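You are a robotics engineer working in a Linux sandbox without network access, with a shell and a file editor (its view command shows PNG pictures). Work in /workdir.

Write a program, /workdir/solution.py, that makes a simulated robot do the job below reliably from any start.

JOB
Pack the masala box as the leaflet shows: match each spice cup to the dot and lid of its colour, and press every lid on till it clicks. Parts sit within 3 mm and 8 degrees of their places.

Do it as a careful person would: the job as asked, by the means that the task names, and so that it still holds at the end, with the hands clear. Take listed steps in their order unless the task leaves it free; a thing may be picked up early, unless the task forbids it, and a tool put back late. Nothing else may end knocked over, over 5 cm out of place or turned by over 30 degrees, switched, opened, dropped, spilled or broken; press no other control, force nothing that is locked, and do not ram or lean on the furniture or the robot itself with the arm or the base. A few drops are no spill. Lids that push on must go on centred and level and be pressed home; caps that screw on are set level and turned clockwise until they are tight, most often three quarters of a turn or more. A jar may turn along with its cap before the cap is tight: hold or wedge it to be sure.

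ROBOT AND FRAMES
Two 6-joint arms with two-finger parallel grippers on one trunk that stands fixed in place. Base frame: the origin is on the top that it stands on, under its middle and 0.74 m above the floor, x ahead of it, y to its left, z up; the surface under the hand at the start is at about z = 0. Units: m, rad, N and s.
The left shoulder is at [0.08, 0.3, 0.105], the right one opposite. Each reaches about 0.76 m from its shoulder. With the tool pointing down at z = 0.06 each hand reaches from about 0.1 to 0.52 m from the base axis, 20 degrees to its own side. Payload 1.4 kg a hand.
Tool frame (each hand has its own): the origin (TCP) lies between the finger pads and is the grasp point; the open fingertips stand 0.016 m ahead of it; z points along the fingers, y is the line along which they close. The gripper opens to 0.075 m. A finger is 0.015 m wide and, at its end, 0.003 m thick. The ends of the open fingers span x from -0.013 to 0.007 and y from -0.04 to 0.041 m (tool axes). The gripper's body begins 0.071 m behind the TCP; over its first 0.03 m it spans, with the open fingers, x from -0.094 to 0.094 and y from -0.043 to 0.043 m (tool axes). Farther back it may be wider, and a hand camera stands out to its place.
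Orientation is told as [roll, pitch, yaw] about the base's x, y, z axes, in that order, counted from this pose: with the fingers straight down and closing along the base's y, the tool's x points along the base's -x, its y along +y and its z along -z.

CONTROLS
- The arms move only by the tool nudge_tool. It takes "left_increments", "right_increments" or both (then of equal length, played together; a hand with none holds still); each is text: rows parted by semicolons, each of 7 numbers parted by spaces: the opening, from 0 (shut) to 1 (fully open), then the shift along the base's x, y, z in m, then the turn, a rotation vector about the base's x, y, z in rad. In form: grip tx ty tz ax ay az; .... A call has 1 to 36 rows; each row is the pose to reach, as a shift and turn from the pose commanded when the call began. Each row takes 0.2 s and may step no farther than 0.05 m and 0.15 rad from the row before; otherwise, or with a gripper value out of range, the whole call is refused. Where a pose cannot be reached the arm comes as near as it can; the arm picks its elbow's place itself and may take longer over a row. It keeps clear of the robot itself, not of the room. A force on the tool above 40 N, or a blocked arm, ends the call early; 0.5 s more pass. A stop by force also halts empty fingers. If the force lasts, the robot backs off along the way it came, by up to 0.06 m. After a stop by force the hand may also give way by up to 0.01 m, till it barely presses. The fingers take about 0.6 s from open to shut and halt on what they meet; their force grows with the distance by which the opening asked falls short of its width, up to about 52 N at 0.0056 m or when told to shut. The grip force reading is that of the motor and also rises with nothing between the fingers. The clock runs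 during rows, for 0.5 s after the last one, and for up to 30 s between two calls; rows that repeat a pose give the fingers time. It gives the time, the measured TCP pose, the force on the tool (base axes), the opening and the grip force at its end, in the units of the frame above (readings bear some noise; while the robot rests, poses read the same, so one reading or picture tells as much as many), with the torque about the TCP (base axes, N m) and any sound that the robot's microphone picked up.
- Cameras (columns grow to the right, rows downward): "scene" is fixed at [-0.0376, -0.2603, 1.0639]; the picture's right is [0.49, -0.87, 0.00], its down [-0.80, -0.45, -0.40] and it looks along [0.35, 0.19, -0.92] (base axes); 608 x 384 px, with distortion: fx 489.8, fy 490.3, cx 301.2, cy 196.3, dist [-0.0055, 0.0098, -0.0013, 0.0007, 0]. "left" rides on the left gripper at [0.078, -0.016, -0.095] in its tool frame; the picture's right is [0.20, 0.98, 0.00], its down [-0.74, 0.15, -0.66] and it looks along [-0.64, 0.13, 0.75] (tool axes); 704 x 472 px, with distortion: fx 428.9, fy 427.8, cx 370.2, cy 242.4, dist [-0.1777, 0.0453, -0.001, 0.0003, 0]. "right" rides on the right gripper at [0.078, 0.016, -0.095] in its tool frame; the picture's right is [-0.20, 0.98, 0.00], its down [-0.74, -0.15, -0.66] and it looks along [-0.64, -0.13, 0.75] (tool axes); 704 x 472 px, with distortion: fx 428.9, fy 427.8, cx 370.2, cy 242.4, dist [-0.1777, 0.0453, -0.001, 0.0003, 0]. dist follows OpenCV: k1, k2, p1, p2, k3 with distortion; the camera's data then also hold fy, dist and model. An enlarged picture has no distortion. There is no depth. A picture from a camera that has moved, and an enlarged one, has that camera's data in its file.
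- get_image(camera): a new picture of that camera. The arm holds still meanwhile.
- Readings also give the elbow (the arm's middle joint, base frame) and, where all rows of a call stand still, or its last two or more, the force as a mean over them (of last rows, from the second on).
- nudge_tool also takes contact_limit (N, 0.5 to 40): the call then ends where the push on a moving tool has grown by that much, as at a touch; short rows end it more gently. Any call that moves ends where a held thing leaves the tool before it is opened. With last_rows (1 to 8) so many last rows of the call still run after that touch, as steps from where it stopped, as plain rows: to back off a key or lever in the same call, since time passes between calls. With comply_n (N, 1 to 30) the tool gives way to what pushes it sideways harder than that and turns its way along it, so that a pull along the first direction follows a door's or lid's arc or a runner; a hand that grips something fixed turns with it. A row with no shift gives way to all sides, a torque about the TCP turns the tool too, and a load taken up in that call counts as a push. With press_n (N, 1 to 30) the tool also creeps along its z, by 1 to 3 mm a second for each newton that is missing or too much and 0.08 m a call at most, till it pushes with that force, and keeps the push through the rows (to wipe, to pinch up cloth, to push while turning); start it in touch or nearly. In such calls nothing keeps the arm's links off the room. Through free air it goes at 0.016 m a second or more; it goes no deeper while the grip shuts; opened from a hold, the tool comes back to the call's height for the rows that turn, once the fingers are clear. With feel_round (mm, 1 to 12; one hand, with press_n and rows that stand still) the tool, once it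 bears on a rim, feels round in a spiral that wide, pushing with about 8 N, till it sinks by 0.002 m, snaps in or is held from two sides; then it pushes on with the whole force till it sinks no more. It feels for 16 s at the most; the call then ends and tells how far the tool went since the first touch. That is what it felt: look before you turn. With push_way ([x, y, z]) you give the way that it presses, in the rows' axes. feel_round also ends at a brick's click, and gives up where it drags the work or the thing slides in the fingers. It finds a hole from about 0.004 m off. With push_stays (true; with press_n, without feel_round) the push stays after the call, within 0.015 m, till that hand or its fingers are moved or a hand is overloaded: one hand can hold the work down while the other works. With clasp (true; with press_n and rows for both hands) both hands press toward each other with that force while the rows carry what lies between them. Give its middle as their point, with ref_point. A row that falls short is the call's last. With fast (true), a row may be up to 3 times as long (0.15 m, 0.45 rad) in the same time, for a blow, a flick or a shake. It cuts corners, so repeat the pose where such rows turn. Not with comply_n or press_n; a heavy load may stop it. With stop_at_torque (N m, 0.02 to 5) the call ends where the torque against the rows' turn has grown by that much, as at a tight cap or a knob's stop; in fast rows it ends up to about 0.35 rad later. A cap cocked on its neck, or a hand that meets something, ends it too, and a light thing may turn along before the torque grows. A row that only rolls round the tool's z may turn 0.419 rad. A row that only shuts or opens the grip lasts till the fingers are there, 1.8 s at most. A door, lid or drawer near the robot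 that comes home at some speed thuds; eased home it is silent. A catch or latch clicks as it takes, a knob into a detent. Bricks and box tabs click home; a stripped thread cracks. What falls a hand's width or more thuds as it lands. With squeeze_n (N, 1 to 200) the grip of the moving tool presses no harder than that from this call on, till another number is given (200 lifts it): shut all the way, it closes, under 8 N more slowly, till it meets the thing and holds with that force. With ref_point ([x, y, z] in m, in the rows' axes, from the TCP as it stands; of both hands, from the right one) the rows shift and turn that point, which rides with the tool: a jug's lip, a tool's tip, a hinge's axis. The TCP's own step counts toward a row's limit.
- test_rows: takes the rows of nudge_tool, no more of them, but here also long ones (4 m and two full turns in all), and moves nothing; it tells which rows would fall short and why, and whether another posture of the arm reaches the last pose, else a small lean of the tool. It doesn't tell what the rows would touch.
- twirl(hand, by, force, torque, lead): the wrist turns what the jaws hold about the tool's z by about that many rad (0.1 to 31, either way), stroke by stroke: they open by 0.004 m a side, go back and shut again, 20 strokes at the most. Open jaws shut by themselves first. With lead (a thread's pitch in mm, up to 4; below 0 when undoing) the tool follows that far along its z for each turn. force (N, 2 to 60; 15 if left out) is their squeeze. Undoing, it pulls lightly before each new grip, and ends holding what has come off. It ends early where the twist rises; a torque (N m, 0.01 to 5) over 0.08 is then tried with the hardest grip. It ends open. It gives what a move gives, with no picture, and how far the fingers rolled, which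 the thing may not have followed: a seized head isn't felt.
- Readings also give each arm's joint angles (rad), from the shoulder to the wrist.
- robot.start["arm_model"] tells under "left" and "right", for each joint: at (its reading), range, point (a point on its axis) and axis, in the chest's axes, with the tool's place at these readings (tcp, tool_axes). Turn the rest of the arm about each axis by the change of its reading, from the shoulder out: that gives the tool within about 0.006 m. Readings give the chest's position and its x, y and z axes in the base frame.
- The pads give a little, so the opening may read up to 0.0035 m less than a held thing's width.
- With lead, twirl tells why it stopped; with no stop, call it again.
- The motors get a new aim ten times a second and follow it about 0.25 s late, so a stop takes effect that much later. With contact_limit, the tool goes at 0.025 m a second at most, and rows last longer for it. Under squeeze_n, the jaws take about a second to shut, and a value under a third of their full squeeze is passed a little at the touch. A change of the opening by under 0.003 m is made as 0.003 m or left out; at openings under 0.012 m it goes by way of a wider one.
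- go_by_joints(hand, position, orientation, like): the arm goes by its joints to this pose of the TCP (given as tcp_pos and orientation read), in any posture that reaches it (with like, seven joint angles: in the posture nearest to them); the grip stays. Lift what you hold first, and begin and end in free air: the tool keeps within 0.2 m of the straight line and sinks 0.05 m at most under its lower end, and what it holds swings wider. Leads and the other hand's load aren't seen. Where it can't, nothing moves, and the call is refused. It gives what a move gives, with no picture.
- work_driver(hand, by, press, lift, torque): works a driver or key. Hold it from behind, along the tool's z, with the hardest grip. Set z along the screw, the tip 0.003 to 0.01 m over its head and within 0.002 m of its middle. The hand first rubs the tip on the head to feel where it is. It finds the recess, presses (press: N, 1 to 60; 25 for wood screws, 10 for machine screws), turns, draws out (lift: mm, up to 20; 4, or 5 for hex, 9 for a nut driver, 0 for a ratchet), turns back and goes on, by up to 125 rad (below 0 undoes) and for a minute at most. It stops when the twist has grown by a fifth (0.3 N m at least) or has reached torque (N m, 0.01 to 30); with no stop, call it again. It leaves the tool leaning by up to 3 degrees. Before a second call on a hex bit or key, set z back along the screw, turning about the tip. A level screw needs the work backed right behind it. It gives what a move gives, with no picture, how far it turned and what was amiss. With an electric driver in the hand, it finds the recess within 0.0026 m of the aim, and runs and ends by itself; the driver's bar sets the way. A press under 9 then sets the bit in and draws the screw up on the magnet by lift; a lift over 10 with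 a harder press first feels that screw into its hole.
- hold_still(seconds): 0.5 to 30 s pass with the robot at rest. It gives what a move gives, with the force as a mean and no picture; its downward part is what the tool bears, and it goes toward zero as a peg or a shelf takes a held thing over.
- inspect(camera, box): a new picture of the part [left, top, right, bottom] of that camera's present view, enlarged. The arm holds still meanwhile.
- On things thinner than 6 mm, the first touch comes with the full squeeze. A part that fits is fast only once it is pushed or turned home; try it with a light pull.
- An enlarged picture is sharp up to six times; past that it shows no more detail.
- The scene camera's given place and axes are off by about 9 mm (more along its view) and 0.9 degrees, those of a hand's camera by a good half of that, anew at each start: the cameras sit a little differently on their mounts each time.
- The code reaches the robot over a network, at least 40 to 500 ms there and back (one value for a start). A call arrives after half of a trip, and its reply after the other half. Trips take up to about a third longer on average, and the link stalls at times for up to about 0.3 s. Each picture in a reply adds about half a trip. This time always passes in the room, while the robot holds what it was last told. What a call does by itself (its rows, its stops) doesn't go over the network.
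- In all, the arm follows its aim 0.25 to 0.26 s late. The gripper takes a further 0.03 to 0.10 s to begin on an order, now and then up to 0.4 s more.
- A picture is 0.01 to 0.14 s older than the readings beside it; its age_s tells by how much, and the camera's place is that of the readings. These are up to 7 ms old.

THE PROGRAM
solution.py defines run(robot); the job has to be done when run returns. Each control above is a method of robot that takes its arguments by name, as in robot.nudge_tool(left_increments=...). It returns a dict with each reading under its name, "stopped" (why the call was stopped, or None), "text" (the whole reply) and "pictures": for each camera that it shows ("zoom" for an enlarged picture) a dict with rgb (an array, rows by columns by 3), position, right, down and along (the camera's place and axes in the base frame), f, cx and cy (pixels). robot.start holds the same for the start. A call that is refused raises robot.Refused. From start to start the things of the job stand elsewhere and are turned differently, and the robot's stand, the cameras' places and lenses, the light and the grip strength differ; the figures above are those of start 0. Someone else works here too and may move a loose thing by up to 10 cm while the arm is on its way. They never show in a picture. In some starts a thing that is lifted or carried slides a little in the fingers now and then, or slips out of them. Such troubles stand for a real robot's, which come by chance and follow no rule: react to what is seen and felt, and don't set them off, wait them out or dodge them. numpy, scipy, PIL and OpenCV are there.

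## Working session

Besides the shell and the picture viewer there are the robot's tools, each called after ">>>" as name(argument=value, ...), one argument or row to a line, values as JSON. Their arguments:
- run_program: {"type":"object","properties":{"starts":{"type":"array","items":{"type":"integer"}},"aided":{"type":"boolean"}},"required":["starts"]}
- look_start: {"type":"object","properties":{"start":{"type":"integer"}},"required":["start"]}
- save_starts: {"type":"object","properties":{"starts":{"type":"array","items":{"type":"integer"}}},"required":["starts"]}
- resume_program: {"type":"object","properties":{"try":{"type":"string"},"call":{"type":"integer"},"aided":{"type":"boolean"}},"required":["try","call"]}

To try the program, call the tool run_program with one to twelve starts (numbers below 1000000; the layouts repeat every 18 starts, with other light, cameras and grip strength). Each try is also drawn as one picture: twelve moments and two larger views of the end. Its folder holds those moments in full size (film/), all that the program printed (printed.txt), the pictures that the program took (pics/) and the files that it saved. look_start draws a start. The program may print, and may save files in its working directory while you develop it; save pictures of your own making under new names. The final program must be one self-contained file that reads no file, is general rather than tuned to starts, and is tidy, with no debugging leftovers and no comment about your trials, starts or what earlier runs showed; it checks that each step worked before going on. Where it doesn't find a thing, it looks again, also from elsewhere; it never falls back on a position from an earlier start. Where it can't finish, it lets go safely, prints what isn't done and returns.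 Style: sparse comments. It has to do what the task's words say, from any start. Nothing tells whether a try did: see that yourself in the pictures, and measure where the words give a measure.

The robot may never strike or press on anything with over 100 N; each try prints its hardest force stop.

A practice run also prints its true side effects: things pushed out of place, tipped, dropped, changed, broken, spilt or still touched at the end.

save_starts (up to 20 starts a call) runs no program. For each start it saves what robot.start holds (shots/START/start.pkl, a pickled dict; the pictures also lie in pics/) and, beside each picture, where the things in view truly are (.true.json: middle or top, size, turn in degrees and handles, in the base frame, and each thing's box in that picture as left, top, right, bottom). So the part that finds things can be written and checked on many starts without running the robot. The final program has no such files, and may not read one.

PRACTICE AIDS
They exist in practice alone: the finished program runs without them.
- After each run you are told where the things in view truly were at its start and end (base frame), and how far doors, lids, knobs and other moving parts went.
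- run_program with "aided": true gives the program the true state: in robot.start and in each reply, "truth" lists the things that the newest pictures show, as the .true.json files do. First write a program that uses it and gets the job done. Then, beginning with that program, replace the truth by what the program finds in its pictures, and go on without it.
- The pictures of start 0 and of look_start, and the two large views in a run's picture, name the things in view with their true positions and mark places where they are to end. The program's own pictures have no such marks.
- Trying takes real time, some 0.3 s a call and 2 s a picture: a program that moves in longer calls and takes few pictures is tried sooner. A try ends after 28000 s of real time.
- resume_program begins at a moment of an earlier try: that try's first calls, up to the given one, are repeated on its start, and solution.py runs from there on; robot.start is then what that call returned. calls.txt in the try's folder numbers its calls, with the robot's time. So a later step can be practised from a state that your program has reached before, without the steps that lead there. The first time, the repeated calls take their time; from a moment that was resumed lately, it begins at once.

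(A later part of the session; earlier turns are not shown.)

```bash
cd /workdir && cat src/k_job.py
```

```text
# ---------------------------------------------------------------- the job

STEPS = [PARTS[:1], PARTS[1:7], PARTS[7:14], PARTS[14:15], PARTS[15:]]
MOST_LEAN = {'cup': 0.08, 'lid': 0.08, 'cover': 0.04, 'spoon': 0.13}


def levelled(T, height):
    """A pose without a lean too slight to be told, kept in place at this height."""
    lean = rot(unit(np.cross(UP, T[:3, 2])) * tilt(T))
    R = T[:3, :3] if tilt(T) > 0.06 else lean.T @ T[:3, :3]
    return pose(R, apply(T, height * UP) - height * R[:, 2])


def sits(found, name, box):
    """Whether a fit shows a part in its place. Cups and the spoon have some play there."""
    off = inv(box @ shift(*place_of(name))) @ found.T
    gap = apply(off, 0.025 * UP) - 0.025 * UP
    return found.quality > 0.3 and norm(gap[:2]) < 0.004 and abs(gap[2]) < 0.003 and tilt(off) < MOST_LEAN[name[0]]


def title(name):
    return 'the ' + ('%s %s' % name[::-1] if name[1] else 'glass lid' if name[0] == 'cover' else name[0])


class Job(Scout):
    def __init__(self, robot):
        super().__init__(robot)
        self.tried, self.shunned = [], []
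        self.origin, self.delivered = None, False

    def sight(self, name):
        """Brings a hand before a part and looks at it; returns the plan and the pose in which to grasp."""
        world, kind, grip = self.world, name[0], GRIPS[name[0]]
        for _ in range(4):
            plan = make_plan(world, self.arms, name, self.shunned)
            if plan.cost == np.inf:
                world.forget(name)
                raise Mishap('no hand reaches it')
            arm, hold = plan.arm, grasp(kind, plan.yaw, plan.lean)
            planned = world.loose[name] @ hold
            self.tried = [(arm.hand, planned)]
            self.clear(arm)
            arm.opening = OPEN
            arm.travel(planned @ LOOK, world.obstacles())
            found = world.observe(arm.snap(), 0.25, name)
            if found is None:
                raise Mishap('it is not where it was')
            world.expect(name, levelled(found.T, grip.height))
            T = world.loose[name] @ hold
            gap, room = between(planned, T), clearance(hull(arm.hand, grip.approach), T, world.obstacles(name))
            if norm(gap[3:]) < 0.012 and norm(gap[:3]) < 0.2 and room > 0.001 and arm.model.ease(T) > 0.01:
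                return plan, T
        raise Mishap('its place stays uncertain')

    def take(self, name):
        plan, T = self.sight(name)
        arm, kind, grip = plan.arm, name[0], GRIPS[name[0]]
        before, after = T @ shift(0, 0, -0.02), lifted(T, first_lift(kind))
        if not arm.reaches([before, T, after]):
            raise Mishap('the robot is in its own way')
        arm.opening = grip.approach
        arm.glide(before)
        arm.glide(T, 0.007)
        if arm.settle(T, within=0.001) > 0.003:
            raise Mishap('the hand does not get there')
        arm.grip(0.0, squeeze_n=grip.squeeze)
        if abs(arm.width - grip.width) > 0.005:
            raise Mishap('the grasp missed')
        arm.load = Load(name, inv(grasp(kind, 0, plan.lean)))
        self.origin, self.search = self.world.loose[name], None
        self.world.handled.add(name)
        self.world.forget(name)
        arm.glide(after, 0.008)
        self.see_load(arm, arm.snap())
        return plan

    def see_load(self, arm, view, others=NOTHING):
        name = arm.load.name
        found = match_held(view, shape_of(*name), arm.T, arm.T @ arm.load.T, GRIPS[name[0]].slide, others)
        if found.quality > 0.3:
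            arm.load = arm.load._replace(T=inv(arm.T) @ found.T)
        return found

    def line_up(self, arm, spot=None):
        """Hovers the load over its place, or over a spot, and returns the tool's pose that sets it there."""
        world, name = self.world, arm.load.name
        hover = GRIPS[name[0]].hover if spot is None else first_lift(name[0])
        goal, yaw, close = world.goal(name) if spot is None else spot, 0.0, False

        def aim():
            excess = arm.lean[0] - np.clip(arm.lean[0], *STANDING)
            return goal @ pose(rz(yaw) @ ry(excess), 0) @ inv(arm.load.T)

        for _ in range(6):
            if close:
                arm.glide(lifted(aim(), hover), 0.01)
            else:
                (cost,), (yaw,) = (rate_place(world, arm, name, arm.lean[None]) if spot is None else
                                   rate_spot(world, arm, name, arm.lean[None], spot))
                if cost == np.inf:
                    raise Mishap('it cannot be set there as it is held')
                arm.travel(lifted(aim(), hover), world.obstacles(), land=False)
            before, view = aim(), arm.snap()
            self.see_load(arm, view)
            if spot is None:
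                box = self.see_box(view, arm.held())
                if box is None:
                    raise Mishap('the box is not where it was')
                goal = box @ shift(*place_of(name))
            elif not (close or name[0] == 'spoon' or world.still_free(view, spot, name, arm.held())):
                raise Mishap('the spot is taken')
            jump = between(before, aim())
            if close and norm(jump[3:]) < 0.003 and norm(jump[:3]) < 0.05:
                return aim()
            close = norm(jump[3:]) < 0.02 and norm(jump[:3]) < 0.1
        raise Mishap('it does not stay lined up')

    def let_go(self, arm):
        grip, arm.load = GRIPS[arm.load.name[0]], None
        arm.grip(grip.release)
        arm.glide(lifted(arm.T, 0.022), 0.008)

    def set_down(self, arm, spot):
        name = arm.load.name
        arm.lower(lifted(self.line_up(arm, spot), -0.0005), 12)
        self.world.expect(name, spot)
        self.let_go(arm)

    def put_in(self, arm, T):
        """Takes the load the last of its way to the tool's pose T; returns whether it got there."""
        name, clicks = arm.load.name, self.link.clicks
        if name[0] in ('lid', 'cover'):
            for force in (28, 30):
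                arm.press(force)
                if self.link.clicks > clicks:
                    return True
            return False
        if arm.lower(lifted(T, -0.0005), 12) > 0.004:
            return False
        if name[0] == 'cup':
            return True
        view = arm.snap()
        box = self.see_box(view, arm.held())
        return box is not None and sits(self.see_load(arm, view, solids(shape_of('box'), box)), name, box)

    def seat(self, arm):
        """Puts the load in its place, lets go and returns a picture of it."""
        name, grip = arm.load.name, GRIPS[arm.load.name[0]]
        for _ in range(3):
            T = self.line_up(arm)
            entry = lifted(T, grip.entry)
            arm.glide(entry, 0.008)
            if arm.settle(entry, arm.load.T[:3, 3], tries=4) < 0.002 and self.put_in(arm, T):
                break
            arm.glide(lifted(T, grip.hover), 0.008)
        else:
            raise Mishap('it does not go in')
        self.delivered = True
        self.world.expect(name, self.world.goal(name))
        self.let_go(arm)
        arm.opening = OPEN
        arm.glide(arm.T @ shift(0, 0, -0.035))
        return arm.snap()

    def confirm(self, name, view):
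        """Whether a part shows in its place, in this picture or else from another side."""
        world, p = self.world, self.world.goal(name)[:3, 3] + 0.02 * UP
        slide = (0.005, 0.005, 0.0003 if name[0] == 'spoon' else 0.005)
        for turn in (None, 0.0, 0.9, -0.9):
            view = view if turn is None else self.look(*self.viewpoint(p, 0.22, 0.55, turn))
            box = self.see_box(view) if view else None
            if box is not None:
                found = fit(view, shape_of(*name), box @ shift(*place_of(name)), (0.1, 0.1, 0.02), slide,
                            (6, 4, 3, 2, 1.5, 1.2), world.solids(name))
                if sits(found, name, box):
                    return True
        return False

    def put_aside(self, arm):
        """Sets the load down on a free spot or, failing that, where it was taken from."""
        name = arm.load.name
        self.see_load(arm, arm.snap())
        spots = [] if name[0] == 'spoon' else list(likely_spots(self.world, name, [arm], arm.T[:3, 3], 10))
        for spot in sorted(spots, key=lambda s: rate_spot(self.world, arm, name, arm.lean[None], s)[0][0])[:3]:
            try:
                return self.set_down(arm, spot)
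            except Mishap:
                if not (arm.load and arm.holds()):
                    raise
        return self.set_down(arm, self.origin)

    def recover(self):
        """Frees the hands: what is still held is set down, and an empty hand backs off."""
        for arm in self.out - {None}:
            if arm.load and not arm.holds():
                self.world.last_seen[arm.load.name] = np.r_[arm.T[:2, 3], BOARD]
                arm.load = None
            if arm.load is None and arm.opening == 0:
                arm.grip(min(OPEN, arm.width + 0.008))
            ups = [lifted(arm.T, h) for h in (0.04, 0.03, 0.02, 0.01)]
            if arm.T[2, 3] < 0.11:
                arm.glide(next((T for T in ups if arm.model.ease(T) > 0.02), arm.T @ LOOK), 0.008)
            if arm.load:
                self.put_aside(arm)

    def pack(self, name):
        """Brings one part to its place, over a free spot if need be; returns what stands in the way, if anything."""
        self.shunned, self.search, self.delivered = [], None, False
        trouble, clicks = None, self.link.clicks
        for _ in range(8):
            try:
                view = None
                if trouble:
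                    self.recover()
                    view = self.find_box_again()
                if not self.delivered:
                    if not self.find(name):
                        return 'it is nowhere to be seen'
                    plan = self.take(name)
                    if plan.spot is not None:
                        self.set_down(plan.arm, plan.spot)
                        trouble = None
                        continue
                    view = self.seat(plan.arm)
                if self.confirm(name, view):
                    self.world.packed.add(name)
                    self.world.forget(name)
                    return None
                self.delivered = self.link.clicks > clicks
                raise Mishap('it does not sit right')
            except Mishap as mishap:
                self.shunned += self.tried
                self.tried, trouble = [], str(mishap)
        return trouble or 'no hand brings it to its place'

    def persist(self, step):
        """Tries a step a few times; returns what stands in the way, if anything."""
        trouble = None
        for _ in range(3):
            try:
                self.recover()
                return step()
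            except Mishap as mishap:
                trouble = str(mishap)
        return trouble

    def pack_all(self):
        for step in STEPS:
            troubles = {}
            for name in step + step:
                if name not in self.world.packed:
                    troubles[name] = self.persist(lambda: self.pack(name))
            troubles = ['%s: %s' % (title(name), trouble) for name, trouble in troubles.items() if trouble]
            if troubles:
                return '; '.join(troubles)
        return None

    def withdraw(self):
        """Clears the hands. A load for which there is no free spot is lowered where it is until it rests."""
        trouble = self.persist(self.clear)
        for arm in self.arms:
            if arm.load:
                try:
                    arm.lower(lifted(arm.T, 0.01 - arm.T[2, 3]), 8)
                    self.let_go(arm)
                except Mishap:
                    pass
                trouble = self.persist(self.clear)
        return trouble

    def run(self):
        trouble = self.persist(self.survey) or self.pack_all()
        if trouble:
            left = [title(name) for name in PARTS if not self.world or name not in self.world.packed]
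            print('Not done: %s. Stopped because of %s.' % (', '.join(left), trouble))
        trouble = self.withdraw()
        if trouble:
            print('Not done: the hands are not clear, as %s.' % trouble)


def run(robot):
    Job(robot).run()
```

>>> run_program(
  starts=[203,204,205,206,207,208,209,210,211,212,213,214],
  aided=false,
)

```text
start 203: the program ran to its end; ended at 681 s after 475 calls; force stops 0; side effects: none; picture: runs/022_start203/film.png
truly, at the start (base frame, m): turmeric cup middle [0.495, 0.05, 0.03], turned -90.0 degrees; chilli cup middle [0.433, 0.257, 0.03], turned -50.0 degrees; fennel cup middle [0.204, 0.113, 0.025], turned -141.0 degrees; salt cup middle [0.413, 0.056, 0.03], turned 115.0 degrees; mustard cup middle [0.538, 0.256, 0.03], turned 5.0 degrees; cumin cup middle [0.319, 0.122, 0.03], turned 107.0 degrees; coriander cup middle [0.4, 0.14, 0.03], turned -90.0 degrees; spice spoon middle [0.271, -0.48, 0.059], turned -90.0 degrees; spice cup lid middle [0.503, 0.16, 0.025], turned -16.0 degrees; spice cup lid middle [0.265, -0.3, 0.025], turned -90.0 degrees; spice cup lid middle [0.21, -0.521, 0.019], turned 91.0 degrees; spice cup lid middle [0.265, -0.21, 0.025], turned -90.0 degrees; spice cup lid middle [0.247, 0.208, 0.025], turned -89.0 degrees; spice cup lid middle [0.278, -0.011, 0.025], turned 100.0 degrees; masala box lid middle [0.428, -0.4, 0.042], turned -90.0 degrees; masala box middle [0.43, -0.134, 0.032], turned -90.0 degrees
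truly, at the end (base frame, m): turmeric cup middle [0.432, -0.12, 0.034], turned -103.0 degrees; chilli cup middle [0.431, -0.184, 0.034], turned -111.0 degrees; fennel cup middle [0.486, -0.152, 0.034], turned 162.0 degrees; salt cup middle [0.486, -0.089, 0.034], turned 116.0 degrees; mustard cup middle [0.43, -0.056, 0.034], turned -65.0 degrees; cumin cup middle [0.377, -0.089, 0.034], turned 41.0 degrees; coriander cup middle [0.377, -0.152, 0.034], turned -118.0 degrees; spice spoon middle [0.431, -0.242, 0.063], turned -90.0 degrees; spice cup lid middle [0.432, -0.12, 0.058], turned -107.0 degrees; spice cup lid middle [0.431, -0.184, 0.058], turned -92.0 degrees; spice cup lid middle [0.486, -0.152, 0.058], turned -58.0 degrees; spice cup lid middle [0.486, -0.089, 0.058], turned 171.0 degrees; spice cup lid middle [0.43, -0.056, 0.058], turned -80.0 degrees; spice cup lid middle [0.377, -0.089, 0.058], turned -134.0 degrees; masala box lid middle [0.431, -0.12, 0.073], turned -48.0 degrees; spice parts board middle [0.38, -0.12, 0.017], turned -90.0 degrees

start 204: the program ran to its end; ended at 662 s after 422 calls; force stops 0; side effects: none; picture: runs/022_start204/film.png
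truly, at the start (base frame, m): turmeric cup middle [0.445, 0.05, 0.03], turned -90.0 degrees; chilli cup middle [0.35, 0.23, 0.03], turned -90.0 degrees; fennel cup middle [0.445, 0.14, 0.03], turned -90.0 degrees; salt cup middle [0.35, 0.05, 0.03], turned -90.0 degrees; mustard cup middle [0.456, 0.275, 0.03], turned -141.0 degrees; cumin cup middle [0.255, 0.05, 0.03], turned -90.0 degrees; coriander cup middle [0.377, 0.157, 0.03], turned 97.0 degrees; spice cup lid middle [0.215, -0.12, 0.025], turned -90.0 degrees; spice cup lid middle [0.217, 0.135, 0.025], turned 106.0 degrees; spice cup lid middle [0.215, -0.3, 0.025], turned -90.0 degrees; spice cup lid middle [0.222, -0.384, 0.025], turned 8.0 degrees; spice cup lid middle [0.217, -0.199, 0.025], turned 77.0 degrees; spice cup lid middle [0.242, 0.272, 0.025], turned 124.0 degrees; spice cup lid middle [0.159, -0.014, 0.022], turned -32.0 degrees; masala box lid middle [0.378, -0.4, 0.042], turned -90.0 degrees; masala box middle [0.38, -0.134, 0.032], turned -90.0 degrees
truly, at the end (base frame, m): turmeric cup middle [0.381, -0.121, 0.034], turned -110.0 degrees; chilli cup middle [0.381, -0.182, 0.034], turned -146.0 degrees; fennel cup middle [0.435, -0.151, 0.034], turned 118.0 degrees; salt cup middle [0.436, -0.089, 0.034], turned -101.0 degrees; mustard cup middle [0.381, -0.056, 0.034], turned 155.0 degrees; cumin cup middle [0.327, -0.088, 0.034], turned -44.0 degrees; coriander cup middle [0.326, -0.152, 0.034], turned 73.0 degrees; spice spoon middle [0.381, -0.241, 0.063], turned -89.0 degrees; spice cup lid middle [0.381, -0.121, 0.058], turned -109.0 degrees; spice cup lid middle [0.381, -0.182, 0.058], turned 53.0 degrees; spice cup lid middle [0.435, -0.151, 0.058], turned -41.0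 degrees; spice cup lid middle [0.436, -0.089, 0.058], turned 86.0 degrees; spice cup lid middle [0.381, -0.056, 0.058], turned 105.0 degrees; spice cup lid middle [0.327, -0.088, 0.058], turned 50.0 degrees; spice cup lid middle [0.326, -0.152, 0.058], turned -48.0 degrees; masala box lid middle [0.381, -0.12, 0.073], turned -44.0 degrees

start 205: the program ran to its end; ended at 661 s after 484 calls; force stops 0; side effects: none; picture: runs/022_start205/film.png
truly, at the start (base frame, m): turmeric cup middle [0.495, 0.0, 0.03], turned -90.0 degrees; chilli cup middle [0.356, 0.226, 0.03], turned -2.0 degrees; fennel cup middle [0.52, 0.136, 0.03], turned 75.0 degrees; salt cup middle [0.412, -0.01, 0.03], turned -163.0 degrees; mustard cup middle [0.533, 0.246, 0.025], turned 22.0 degrees; cumin cup middle [0.224, 0.064, 0.03], turned 1.0 degrees; coriander cup middle [0.207, 0.192, 0.026], turned 95.0 degrees; spice spoon middle [0.271, -0.53, 0.059], turned -90.0 degrees; spice cup lid middle [0.207, -0.162, 0.021], turned -47.0 degrees; spice cup lid middle [0.304, 0.124, 0.025], turned 171.0 degrees; spice cup lid middle [0.231, -0.407, 0.025], turned 28.0 degrees; spice cup lid middle [0.207, -0.496, 0.021], turned -98.0 degrees; spice cup lid middle [0.215, -0.269, 0.024], turned -64.0 degrees; spice cup lid middle [0.411, 0.095, 0.025], turned 22.0 degrees; spice cup lid middle [0.209, -0.021, 0.022], turned 16.0 degrees; masala box lid middle [0.456, -0.546, 0.04], turned 24.0 degrees
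truly, at the end (base frame, m): turmeric cup middle [0.432, -0.169, 0.034], turned -105.0 degrees; chilli cup middle [0.431, -0.232, 0.034], turned -19.0 degrees; fennel cup middle [0.486, -0.201, 0.034], turned -24.0 degrees; salt cup middle [0.486, -0.138, 0.034], turned -164.0 degrees; mustard cup middle [0.432, -0.107, 0.034], turned 3.0 degrees; spice spoon middle [0.431, -0.291, 0.063], turned -89.0 degrees; spice cup lid middle [0.432, -0.169, 0.058], turned -54.0 degrees; spice cup lid middle [0.431, -0.232, 0.058], turned 119.0 degrees; spice cup lid middle [0.486, -0.201, 0.058], turned 85.0 degrees; spice cup lid middle [0.486, -0.138, 0.058], turned -15.0 degrees; spice cup lid middle [0.432, -0.107, 0.058], turned 6.0 degrees; spice cup lid middle [0.377, -0.137, 0.058], turned -1.0 degrees; spice cup lid middle [0.376, -0.2, 0.058], turned -31.0 degrees; masala box lid middle [0.431, -0.17, 0.073], turned 76.0 degrees; spice parts board middle [0.38, -0.17, 0.017], turned -90.0 degrees; masala box middle [0.431, -0.184, 0.032], turned -90.0 degrees

start 206: the program ran to its end; ended at 619 s after 433 calls; force stops 0; side effects: none; picture: runs/022_start206/film.png
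truly, at the start (base frame, m): turmeric cup middle [0.495, 0.4, 0.03], turned -90.0 degrees; chilli cup middle [0.4, 0.58, 0.03], turned -90.0 degrees; fennel cup middle [0.495, 0.49, 0.03], turned -90.0 degrees; salt cup middle [0.4, 0.4, 0.03], turned -90.0 degrees; mustard cup middle [0.495, 0.58, 0.03], turned -90.0 degrees; cumin cup middle [0.203, 0.509, 0.025], turned 76.0 degrees; coriander cup middle [0.407, 0.51, 0.03], turned 5.0 degrees; spice spoon middle [0.271, -0.13, 0.059], turned -90.0 degrees; spice cup lid middle [0.249, 0.291, 0.025], turned 49.0 degrees; spice cup lid middle [0.313, 0.478, 0.025], turned -172.0 degrees; spice cup lid middle [0.265, 0.05, 0.025], turned -90.0 degrees; spice cup lid middle [0.228, -0.029, 0.025], turned 1.0 degrees; spice cup lid middle [0.273, 0.151, 0.025], turned 83.0 degrees; spice cup lid middle [0.313, 0.588, 0.025], turned -98.0 degrees; spice cup lid middle [0.207, 0.398, 0.021], turned 80.0 degrees; masala box lid middle [0.448, -0.119, 0.042], turned 6.0 degrees
truly, at the end (base frame, m): turmeric cup middle [0.433, 0.229, 0.034], turned -113.0 degrees; chilli cup middle [0.433, 0.165, 0.034], turned 140.0 degrees; fennel cup middle [0.487, 0.197, 0.034], turned -127.0 degrees; salt cup middle [0.488, 0.261, 0.034], turned -61.0 degrees; mustard cup middle [0.433, 0.291, 0.034], turned 168.0 degrees; cumin cup middle [0.379, 0.26, 0.034], turned 45.0 degrees; spice spoon middle [0.433, 0.109, 0.063], turned -89.0 degrees; spice cup lid middle [0.433, 0.229, 0.058], turned 22.0 degrees; spice cup lid middle [0.433, 0.165, 0.058], turned 133.0 degrees; spice cup lid middle [0.487, 0.197, 0.058], turned -51.0 degrees; spice cup lid middle [0.488, 0.261, 0.058], turned 60.0 degrees; spice cup lid middle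 [0.433, 0.291, 0.058], turned 119.0 degrees; spice cup lid middle [0.379, 0.26, 0.058], turned -153.0 degrees; spice cup lid middle [0.379, 0.198, 0.058], turned 67.0 degrees; masala box lid middle [0.433, 0.229, 0.073], turned 43.0 degrees; ghee pot middle [0.205, -0.625, 0.021], turned -90.0 degrees

start 207: the program ran to its end; ended at 658 s after 442 calls; force stops 0; side effects: none; picture: runs/022_start207/film.png
truly, at the start (base frame, m): turmeric cup middle [0.445, 0.15, 0.03], turned -90.0 degrees; chilli cup middle [0.35, 0.33, 0.03], turned -90.0 degrees; fennel cup middle [0.468, 0.241, 0.03], turned 73.0 degrees; salt cup middle [0.363, 0.202, 0.03], turned 140.0 degrees; mustard cup middle [0.445, 0.33, 0.03], turned -90.0 degrees; cumin cup middle [0.255, 0.15, 0.03], turned -90.0 degrees; coriander cup middle [0.193, 0.358, 0.03], turned -86.0 degrees; spice spoon middle [0.221, -0.38, 0.059], turned -90.0 degrees; spice cup lid middle [0.215, -0.02, 0.025], turned -90.0 degrees; spice cup lid middle [0.225, 0.223, 0.025], turned 1.0 degrees; spice cup lid middle [0.208, -0.307, 0.025], turned -48.0 degrees; spice cup lid middle [0.232, -0.126, 0.025], turned 5.0 degrees; spice cup lid middle [0.267, 0.327, 0.025], turned 0.0 degrees; spice cup lid middle [0.178, 0.149, 0.025], turned -175.0 degrees; masala box lid middle [0.449, -0.371, 0.039], turned -179.0 degrees; masala box middle [0.38, -0.034, 0.032], turned -90.0 degrees
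truly, at the end (base frame, m): turmeric cup middle [0.38, -0.021, 0.034], turned -125.0 degrees; chilli cup middle [0.381, -0.083, 0.034], turned -177.0 degrees; fennel cup middle [0.436, -0.051, 0.034], turned 67.0 degrees; salt cup middle [0.435, 0.012, 0.034], turned -169.0 degrees; mustard cup middle [0.381, 0.043, 0.034], turned -164.0 degrees; cumin cup middle [0.327, 0.011, 0.034], turned -162.0 degrees; coriander cup middle [0.326, -0.051, 0.034], turned -144.0 degrees; spice spoon middle [0.382, -0.141, 0.063], turned -90.0 degrees; spice cup lid middle [0.38, -0.021, 0.058], turned -71.0 degrees; spice cup lid middle [0.381, -0.083, 0.058], turned -54.0 degrees; spice cup lid middle [0.436, -0.051, 0.058], turned -55.0 degrees; spice cup lid middle [0.435, 0.012, 0.058], turned 75.0 degrees; spice cup lid middle [0.381, 0.043, 0.058], turned 32.0 degrees; spice cup lid middle [0.327, 0.011, 0.058], turned -54.0 degrees; spice cup lid middle [0.326, -0.051, 0.058], turned 152.0 degrees; masala box lid middle [0.381, -0.02, 0.073], turned -97.0 degrees

start 208: the program ran to its end; ended at 835 s after 487 calls; force stops 0; side effects: none; picture: runs/022_start208/film.png
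truly, at the start (base frame, m): turmeric cup middle [0.505, 0.017, 0.03], turned 8.0 degrees; chilli cup middle [0.206, 0.113, 0.026], turned -101.0 degrees; fennel cup middle [0.479, 0.122, 0.03], turned 81.0 degrees; salt cup middle [0.4, 0.0, 0.03], turned -90.0 degrees; mustard cup middle [0.514, 0.209, 0.03], turned 149.0 degrees; cumin cup middle [0.236, 0.008, 0.03], turned -42.0 degrees; coriander cup middle [0.377, 0.171, 0.03], turned 35.0 degrees; spice cup lid middle [0.265, -0.17, 0.025], turned -90.0 degrees; spice cup lid middle [0.37, 0.073, 0.025], turned 9.0 degrees; spice cup lid middle [0.258, -0.368, 0.025], turned 0.0 degrees; spice cup lid middle [0.276, -0.456, 0.025], turned -46.0 degrees; spice cup lid middle [0.265, -0.26, 0.025], turned -90.0 degrees; spice cup lid middle [0.245, 0.243, 0.021], turned 98.0 degrees; spice cup lid middle [0.325, -0.017, 0.025], turned 98.0 degrees; masala box lid middle [0.451, -0.535, 0.041], turned 175.0 degrees; masala box middle [0.43, -0.184, 0.032], turned -90.0 degrees
truly, at the end (base frame, m): turmeric cup middle [0.432, -0.17, 0.034], turned -8.0 degrees; chilli cup middle [0.432, -0.232, 0.034], turned -59.0 degrees; fennel cup middle [0.487, -0.201, 0.034], turned -46.0 degrees; salt cup middle [0.487, -0.139, 0.034], turned -89.0 degrees; mustard cup middle [0.433, -0.107, 0.034], turned 84.0 degrees; cumin cup middle [0.377, -0.137, 0.034], turned -107.0 degrees; coriander cup middle [0.377, -0.2, 0.034], turned 5.0 degrees; spice spoon middle [0.433, -0.291, 0.063], turned -90.0 degrees; spice cup lid middle [0.432, -0.17, 0.058], turned -102.0 degrees; spice cup lid middle [0.432, -0.232, 0.058], turned -29.0 degrees; spice cup lid middle [0.487, -0.201, 0.058], turned 30.0 degrees;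 spice cup lid middle [0.487, -0.139, 0.058], turned 1.0 degrees; spice cup lid middle [0.433, -0.107, 0.058], turned -73.0 degrees; spice cup lid middle [0.377, -0.137, 0.058], turned 92.0 degrees; spice cup lid middle [0.377, -0.2, 0.058], turned 68.0 degrees; masala box lid middle [0.432, -0.17, 0.073], turned -136.0 degrees

start 209: the program ran to its end; ended at 652 s after 486 calls; force stops 0; side effects: none; picture: runs/022_start209/film.png
truly, at the start (base frame, m): turmeric cup middle [0.495, 0.0, 0.03], turned -90.0 degrees; chilli cup middle [0.397, 0.227, 0.03], turned 17.0 degrees; fennel cup middle [0.484, 0.094, 0.03], turned -180.0 degrees; salt cup middle [0.4, 0.0, 0.03], turned -90.0 degrees; mustard cup middle [0.521, 0.19, 0.03], turned -159.0 degrees; cumin cup middle [0.305, 0.0, 0.03], turned -90.0 degrees; coriander cup middle [0.403, 0.076, 0.03], turned -97.0 degrees; spice cup lid middle [0.259, -0.13, 0.025], turned 52.0 degrees; spice cup lid middle [0.29, 0.122, 0.025], turned -118.0 degrees; spice cup lid middle [0.32, -0.352, 0.025], turned 178.0 degrees; spice cup lid middle [0.229, -0.31, 0.025], turned 90.0 degrees; spice cup lid middle [0.224, 0.224, 0.021], turned 48.0 degrees; spice cup lid middle [0.209, -0.017, 0.022], turned 115.0 degrees; masala box lid middle [0.45, -0.548, 0.041], turned -158.0 degrees; masala box middle [0.43, -0.184, 0.032], turned -90.0 degrees; spice parts board middle [0.38, -0.17, 0.017], turned -90.0 degrees
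truly, at the end (base frame, m): turmeric cup middle [0.419, -0.156, 0.034], turned -109.0 degrees; chilli cup middle [0.414, -0.218, 0.034], turned -43.0 degrees; salt cup middle [0.477, -0.129, 0.034], turned -96.0 degrees; cumin cup middle [0.368, -0.12, 0.034], turned -144.0 degrees; coriander cup middle [0.362, -0.181, 0.034], turned -147.0 degrees; spice spoon middle [0.409, -0.276, 0.063], turned -95.0 degrees; spice cup lid middle [0.419, -0.156, 0.058], turned 28.0 degrees; spice cup lid middle [0.414, -0.218, 0.058], turned -174.0 degrees; spice cup lid middle [0.471, -0.192, 0.058], turned -161.0 degrees; spice cup lid middle [0.477, -0.129, 0.058], turned -23.0 degrees; spice cup lid middle [0.425, -0.092, 0.058], turned 147.0 degrees; spice cup lid middle [0.368, -0.12, 0.058], turned 55.0 degrees; spice cup lid middle [0.362, -0.181, 0.058], turned 78.0 degrees; masala box lid middle [0.419, -0.156, 0.073], turned -104.0 degrees; spice parts board middle [0.38, -0.17, 0.017], turned -90.0 degrees; masala box middle [0.418, -0.17, 0.032], turned -95.0 degrees

start 210: the program ran to its end; ended at 822 s after 449 calls; force stops 0; side effects: none; picture: runs/022_start210/film.png
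truly, at the start (base frame, m): chilli cup middle [0.422, 0.171, 0.03], turned 161.0 degrees; fennel cup middle [0.505, 0.123, 0.03], turned -10.0 degrees; mustard cup middle [0.516, 0.246, 0.025], turned 116.0 degrees; cumin cup middle [0.305, 0.0, 0.03], turned -90.0 degrees; coriander cup middle [0.425, 0.094, 0.03], turned 91.0 degrees; spice spoon middle [0.271, -0.53, 0.059], turned -90.0 degrees; spice cup lid middle [0.229, 0.105, 0.025], turned 101.0 degrees; spice cup lid middle [0.265, -0.35, 0.025], turned -90.0 degrees; spice cup lid middle [0.249, -0.435, 0.025], turned 114.0 degrees; spice cup lid middle [0.221, -0.27, 0.025], turned 115.0 degrees; spice cup lid middle [0.289, 0.224, 0.025], turned -167.0 degrees; spice cup lid middle [0.208, -0.098, 0.022], turned -103.0 degrees; masala box lid middle [0.427, -0.531, 0.042], turned 80.0 degrees; masala box middle [0.43, -0.184, 0.032], turned -90.0 degrees; spice parts board middle [0.38, -0.17, 0.017], turned -90.0 degrees; masala leaflet middle [0.644, -0.17, 0.133], turned -90.0 degrees
truly, at the end (base frame, m): turmeric cup middle [0.433, -0.169, 0.034], turned -105.0 degrees; chilli cup middle [0.433, -0.233, 0.034], turned -162.0 degrees; fennel cup middle [0.486, -0.2, 0.034], turned -146.0 degrees; salt cup middle [0.488, -0.139, 0.034], turned -140.0 degrees; mustard cup middle [0.432, -0.105, 0.034], turned 84.0 degrees; spice spoon middle [0.433, -0.291, 0.063], turned -90.0 degrees; spice cup lid middle [0.433, -0.169, 0.058], turned -16.0 degrees; spice cup lid middle [0.433, -0.233, 0.058], turned 44.0 degrees; spice cup lid middle [0.486, -0.2, 0.058], turned -57.0 degrees; spice cup lid middle [0.488, -0.139, 0.058], turned 163.0 degrees; spice cup lid middle [0.432, -0.105,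 0.058], turned 163.0 degrees; spice cup lid middle [0.379, -0.138, 0.058], turned 153.0 degrees; spice cup lid middle [0.378, -0.201, 0.058], turned -120.0 degrees; masala box lid middle [0.432, -0.169, 0.073], turned 132.0 degrees; spice parts board middle [0.38, -0.17, 0.017], turned -90.0 degrees; masala box middle [0.432, -0.184, 0.032], turned -90.0 degrees

start 211: the program ran to its end; ended at 728 s after 446 calls; force stops 0; side effects: none; picture: runs/022_start211/film.png
truly, at the start (base frame, m): turmeric cup middle [0.495, 0.0, 0.03], turned -90.0 degrees; chilli cup middle [0.364, 0.169, 0.03], turned 25.0 degrees; fennel cup middle [0.495, 0.09, 0.03], turned -90.0 degrees; salt cup middle [0.414, -0.02, 0.03], turned -139.0 degrees; mustard cup middle [0.449, 0.177, 0.03], turned -75.0 degrees; cumin cup middle [0.235, 0.016, 0.03], turned 11.0 degrees; coriander cup middle [0.235, 0.145, 0.03], turned 32.0 degrees; spice spoon middle [0.271, -0.53, 0.059], turned -90.0 degrees; spice cup lid middle [0.535, 0.234, 0.02], turned -112.0 degrees; spice cup lid middle [0.265, -0.35, 0.025], turned -90.0 degrees; spice cup lid middle [0.307, -0.43, 0.025], turned 172.0 degrees; spice cup lid middle [0.287, -0.265, 0.025], turned 91.0 degrees; spice cup lid middle [0.236, 0.242, 0.02], turned -100.0 degrees; spice cup lid middle [0.231, -0.077, 0.025], turned -22.0 degrees; masala box lid middle [0.468, -0.523, 0.041], turned -95.0 degrees; masala box middle [0.43, -0.184, 0.032], turned -90.0 degrees
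truly, at the end (base frame, m): turmeric cup middle [0.431, -0.169, 0.034], turned -106.0 degrees; chilli cup middle [0.431, -0.232, 0.034], turned 58.0 degrees; fennel cup middle [0.486, -0.202, 0.034], turned -138.0 degrees; salt cup middle [0.487, -0.139, 0.034], turned -135.0 degrees; mustard cup middle [0.432, -0.107, 0.034], turned -136.0 degrees; cumin cup middle [0.378, -0.139, 0.034], turned -52.0 degrees; coriander cup middle [0.377, -0.202, 0.034], turned 21.0 degrees; spice spoon middle [0.432, -0.292, 0.063], turned -89.0 degrees; spice cup lid middle [0.431, -0.169, 0.058], turned -102.0 degrees; spice cup lid middle [0.431, -0.232, 0.058], turned 164.0 degrees; spice cup lid middle [0.486, -0.202, 0.058], turned -63.0 degrees; spice cup lid middle [0.487, -0.139, 0.058], turned -141.0 degrees; spice cup lid middle [0.432, -0.107, 0.058], turned 109.0 degrees; spice cup lid middle [0.378, -0.139, 0.058], turned -106.0 degrees; spice cup lid middle [0.377, -0.202, 0.058], turned -56.0 degrees; masala box lid middle [0.431, -0.17, 0.073], turned -48.0 degrees

start 212: the program ran to its end; ended at 830 s after 501 calls; force stops 0; side effects: none; picture: runs/022_start212/film.png
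truly, at the start (base frame, m): turmeric cup middle [0.495, 0.1, 0.03], turned -90.0 degrees; chilli cup middle [0.343, 0.27, 0.03], turned 80.0 degrees; fennel cup middle [0.521, 0.226, 0.03], turned -4.0 degrees; salt cup middle [0.4, 0.1, 0.03], turned -90.0 degrees; mustard cup middle [0.502, 0.345, 0.026], turned 44.0 degrees; cumin cup middle [0.326, 0.173, 0.03], turned -111.0 degrees; coriander cup middle [0.4, 0.19, 0.03], turned -90.0 degrees; spice spoon middle [0.271, -0.43, 0.059], turned -90.0 degrees; spice cup lid middle [0.237, -0.072, 0.025], turned -163.0 degrees; spice cup lid middle [0.237, 0.184, 0.025], turned -85.0 degrees; spice cup lid middle [0.265, -0.25, 0.025], turned -90.0 degrees; spice cup lid middle [0.224, -0.345, 0.025], turned 52.0 degrees; spice cup lid middle [0.247, -0.164, 0.025], turned 13.0 degrees; spice cup lid middle [0.207, 0.321, 0.02], turned 100.0 degrees; spice cup lid middle [0.321, 0.083, 0.025], turned -104.0 degrees; masala box lid middle [0.449, -0.456, 0.04], turned -168.0 degrees
truly, at the end (base frame, m): turmeric cup middle [0.432, -0.07, 0.034], turned -108.0 degrees; chilli cup middle [0.431, -0.133, 0.034], turned 24.0 degrees; fennel cup middle [0.486, -0.102, 0.034], turned -132.0 degrees; salt cup middle [0.486, -0.04, 0.034], turned -88.0 degrees; mustard cup middle [0.432, -0.008, 0.034], turned -45.0 degrees; coriander cup middle [0.376, -0.101, 0.034], turned -174.0 degrees; spice spoon middle [0.431, -0.192, 0.063], turned -90.0 degrees; spice cup lid middle [0.432, -0.07, 0.058], turned 179.0 degrees; spice cup lid middle [0.431, -0.133, 0.058], turned -130.0 degrees; spice cup lid middle [0.486, -0.102, 0.058], turned -77.0 degrees; spice cup lid middle [0.486, -0.04, 0.058], turned 140.0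 degrees; spice cup lid middle [0.432, -0.008, 0.058], turned 41.0 degrees; spice cup lid middle [0.376, -0.038, 0.058], turned 109.0 degrees; spice cup lid middle [0.376, -0.101, 0.058], turned -127.0 degrees; masala box lid middle [0.431, -0.07, 0.073], turned -115.0 degrees

start 213: the program ran to its end; ended at 845 s after 605 calls; force stops 0; side effects: none; picture: runs/022_start213/film.png
truly, at the start (base frame, m): turmeric cup middle [0.482, 0.011, 0.03], turned 138.0 degrees; chilli cup middle [0.332, 0.015, 0.03], turned -93.0 degrees; fennel cup middle [0.475, 0.156, 0.03], turned 154.0 degrees; salt cup middle [0.4, 0.0, 0.03], turned -90.0 degrees; mustard cup middle [0.21, 0.123, 0.027], turned 5.0 degrees; cumin cup middle [0.257, -0.003, 0.03], turned -80.0 degrees; coriander cup middle [0.4, 0.09, 0.03], turned -90.0 degrees; spice spoon middle [0.271, -0.53, 0.059], turned -90.0 degrees; spice cup lid middle [0.309, 0.111, 0.025], turned 131.0 degrees; spice cup lid middle [0.367, -0.357, 0.025], turned -73.0 degrees; spice cup lid middle [0.227, -0.464, 0.025], turned -29.0 degrees; spice cup lid middle [0.265, -0.26, 0.025], turned -90.0 degrees; spice cup lid middle [0.244, 0.238, 0.022], turned -158.0 degrees; spice cup lid middle [0.25, -0.09, 0.025], turned 111.0 degrees; masala box lid middle [0.432, -0.538, 0.042], turned -5.0 degrees; masala box middle [0.43, -0.184, 0.032], turned -90.0 degrees
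truly, at the end (base frame, m): turmeric cup middle [0.431, -0.165, 0.034], turned 118.0 degrees; fennel cup middle [0.484, -0.199, 0.034], turned 13.0 degrees; salt cup middle [0.486, -0.137, 0.034], turned -92.0 degrees; mustard cup middle [0.433, -0.102, 0.034], turned 70.0 degrees; spice spoon middle [0.271, -0.53, 0.059], turned -90.0 degrees; spice cup lid middle [0.431, -0.165, 0.058], turned -104.0 degrees; spice cup lid middle [0.428, -0.228, 0.058], turned 81.0 degrees; spice cup lid middle [0.484, -0.199, 0.058], turned -54.0 degrees; spice cup lid middle [0.486, -0.137, 0.058], turned -17.0 degrees; spice cup lid middle [0.433, -0.102, 0.058], turned -77.0 degrees; spice cup lid middle [0.297, -0.04, 0.054], turned -157.0 degrees; spice cup lid middle [0.375, -0.195, 0.058], turned 83.0 degrees; masala box lid middle [0.432, -0.538, 0.042], turned -5.0 degrees; spice parts board middle [0.38, -0.17, 0.017], turned -90.0 degrees; masala box middle [0.429, -0.18, 0.032], turned -92.0 degrees
Not done: the blue lid, the glass lid, the spoon. Stopped because of the blue lid: it is nowhere to be seen.

start 214: the program ran to its end; ended at 636 s after 437 calls; force stops 0; side effects: none; picture: runs/022_start214/film.png
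truly, at the start (base frame, m): turmeric cup middle [0.495, 0.1, 0.03], turned -90.0 degrees; chilli cup middle [0.41, 0.302, 0.03], turned 26.0 degrees; fennel cup middle [0.549, 0.2, 0.027], turned 63.0 degrees; salt cup middle [0.417, 0.097, 0.03], turned -179.0 degrees; mustard cup middle [0.535, 0.323, 0.03], turned -80.0 degrees; cumin cup middle [0.305, 0.1, 0.03], turned -90.0 degrees; coriander cup middle [0.413, 0.201, 0.03], turned 43.0 degrees; spice spoon middle [0.271, -0.43, 0.059], turned -90.0 degrees; spice cup lid middle [0.246, -0.143, 0.025], turned 114.0 degrees; spice cup lid middle [0.21, 0.158, 0.022], turned 77.0 degrees; spice cup lid middle [0.214, -0.238, 0.024], turned -98.0 degrees; spice cup lid middle [0.303, -0.27, 0.025], turned 163.0 degrees; spice cup lid middle [0.215, -0.457, 0.021], turned -160.0 degrees; spice cup lid middle [0.287, 0.264, 0.025], turned -178.0 degrees; spice cup lid middle [0.229, 0.043, 0.025], turned 168.0 degrees; masala box lid middle [0.464, -0.417, 0.041], turned 177.0 degrees
truly, at the end (base frame, m): turmeric cup middle [0.431, -0.07, 0.034], turned -111.0 degrees; chilli cup middle [0.431, -0.133, 0.034], turned -35.0 degrees; fennel cup middle [0.485, -0.103, 0.034], turned -56.0 degrees; salt cup middle [0.486, -0.039, 0.034], turned -173.0 degrees; mustard cup middle [0.432, -0.007, 0.034], turned -153.0 degrees; cumin cup middle [0.377, -0.038, 0.034], turned -161.0 degrees; coriander cup middle [0.377, -0.101, 0.034], turned -41.0 degrees; spice spoon middle [0.431, -0.191, 0.063], turned -90.0 degrees; spice cup lid middle [0.431, -0.07, 0.058], turned 104.0 degrees; spice cup lid middle [0.431, -0.133, 0.058], turned 32.0 degrees; spice cup lid middle [0.485, -0.103, 0.058], turned 46.0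 degrees; spice cup lid middle [0.486, -0.039, 0.058], turned -173.0 degrees; spice cup lid middle [0.432, -0.007, 0.058], turned -85.0 degrees; spice cup lid middle [0.377, -0.038, 0.058], turned 143.0 degrees; spice cup lid middle [0.377, -0.101, 0.058], turned 138.0 degrees; masala box lid middle [0.431, -0.07, 0.073], turned -135.0 degrees
```

View /workdir/runs/022_start213/film.png

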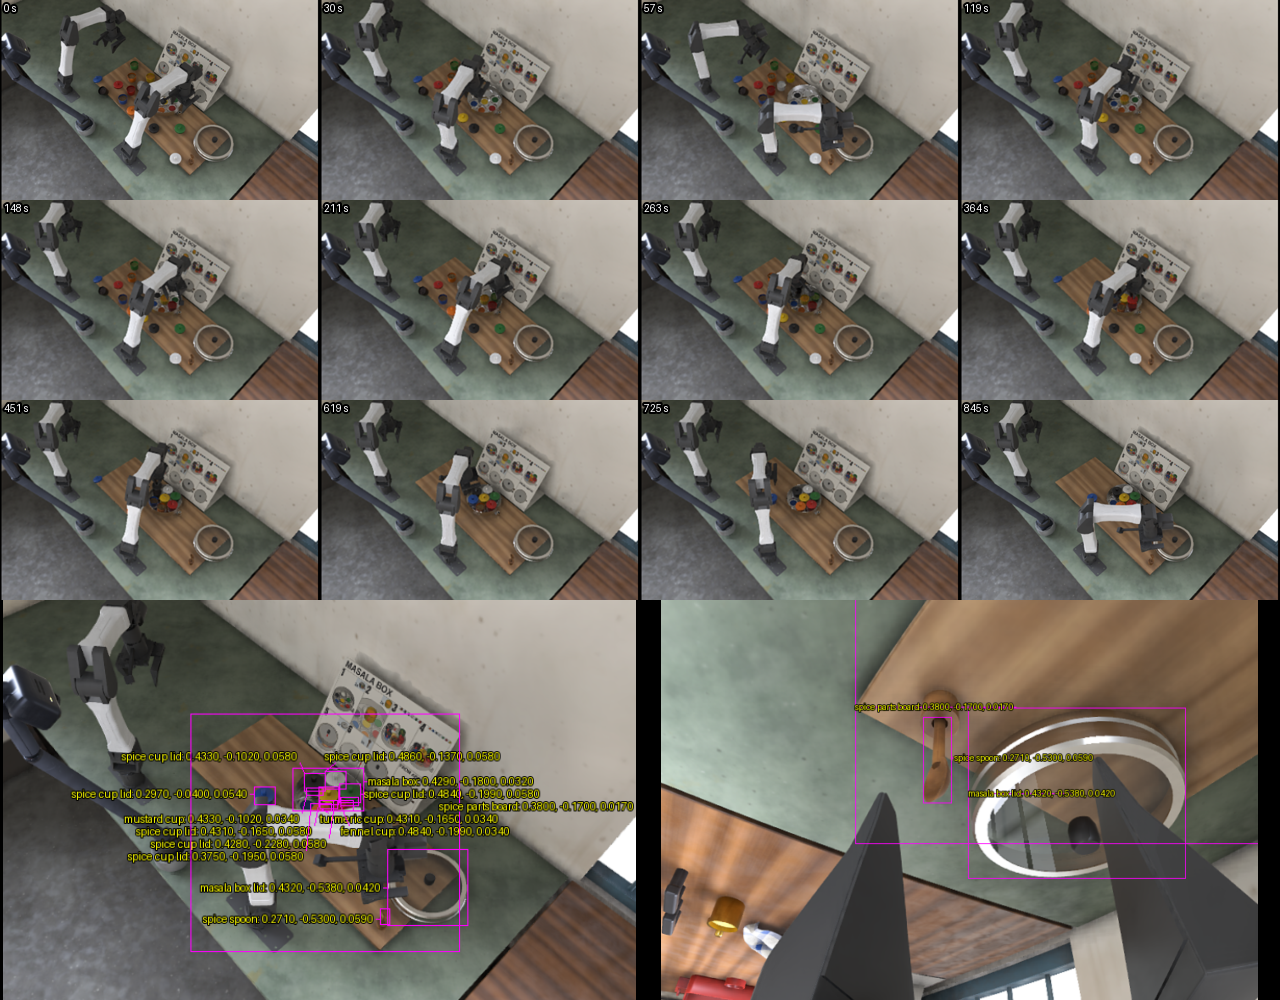

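```bash
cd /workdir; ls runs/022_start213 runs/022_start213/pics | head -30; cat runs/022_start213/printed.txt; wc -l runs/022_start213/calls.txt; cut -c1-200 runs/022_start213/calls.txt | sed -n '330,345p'
```

```text
runs/022_start213:
calls.txt
film
film.png
pics
printed.txt
solution.py

runs/022_start213/pics:
000_left.json
000_left.png
000_right.json
000_right.png
000_scene.json
000_scene.png
004_scene.json
004_scene.png
006_right.json
006_right.png
012_left.json
012_left.png
014_left.json
014_left.png
016_left.json
016_left.png
021_right.json
021_right.png
024_right.json
024_right.png
026_right.json
Not done: the blue lid, the glass lid, the spoon. Stopped because of the blue lid: it is nowhere to be seen.
605 runs/022_start213/calls.txt
330 452.7 s nudge_tool
331 452.8 s get_image
332 454.5 s nudge_tool
333 455.3 s nudge_tool
334 458.2 s nudge_tool
335 459.2 s nudge_tool
336 461.2 s nudge_tool
337 462.4 s nudge_tool
338 463.6 s nudge_tool
339 463.6 s get_image
340 467.1 s nudge_tool
341 471.3 s nudge_tool
342 471.4 s get_image
343 472.0 s test_rows
344 473.9 s nudge_tool
345 475.1 s nudge_tool
```

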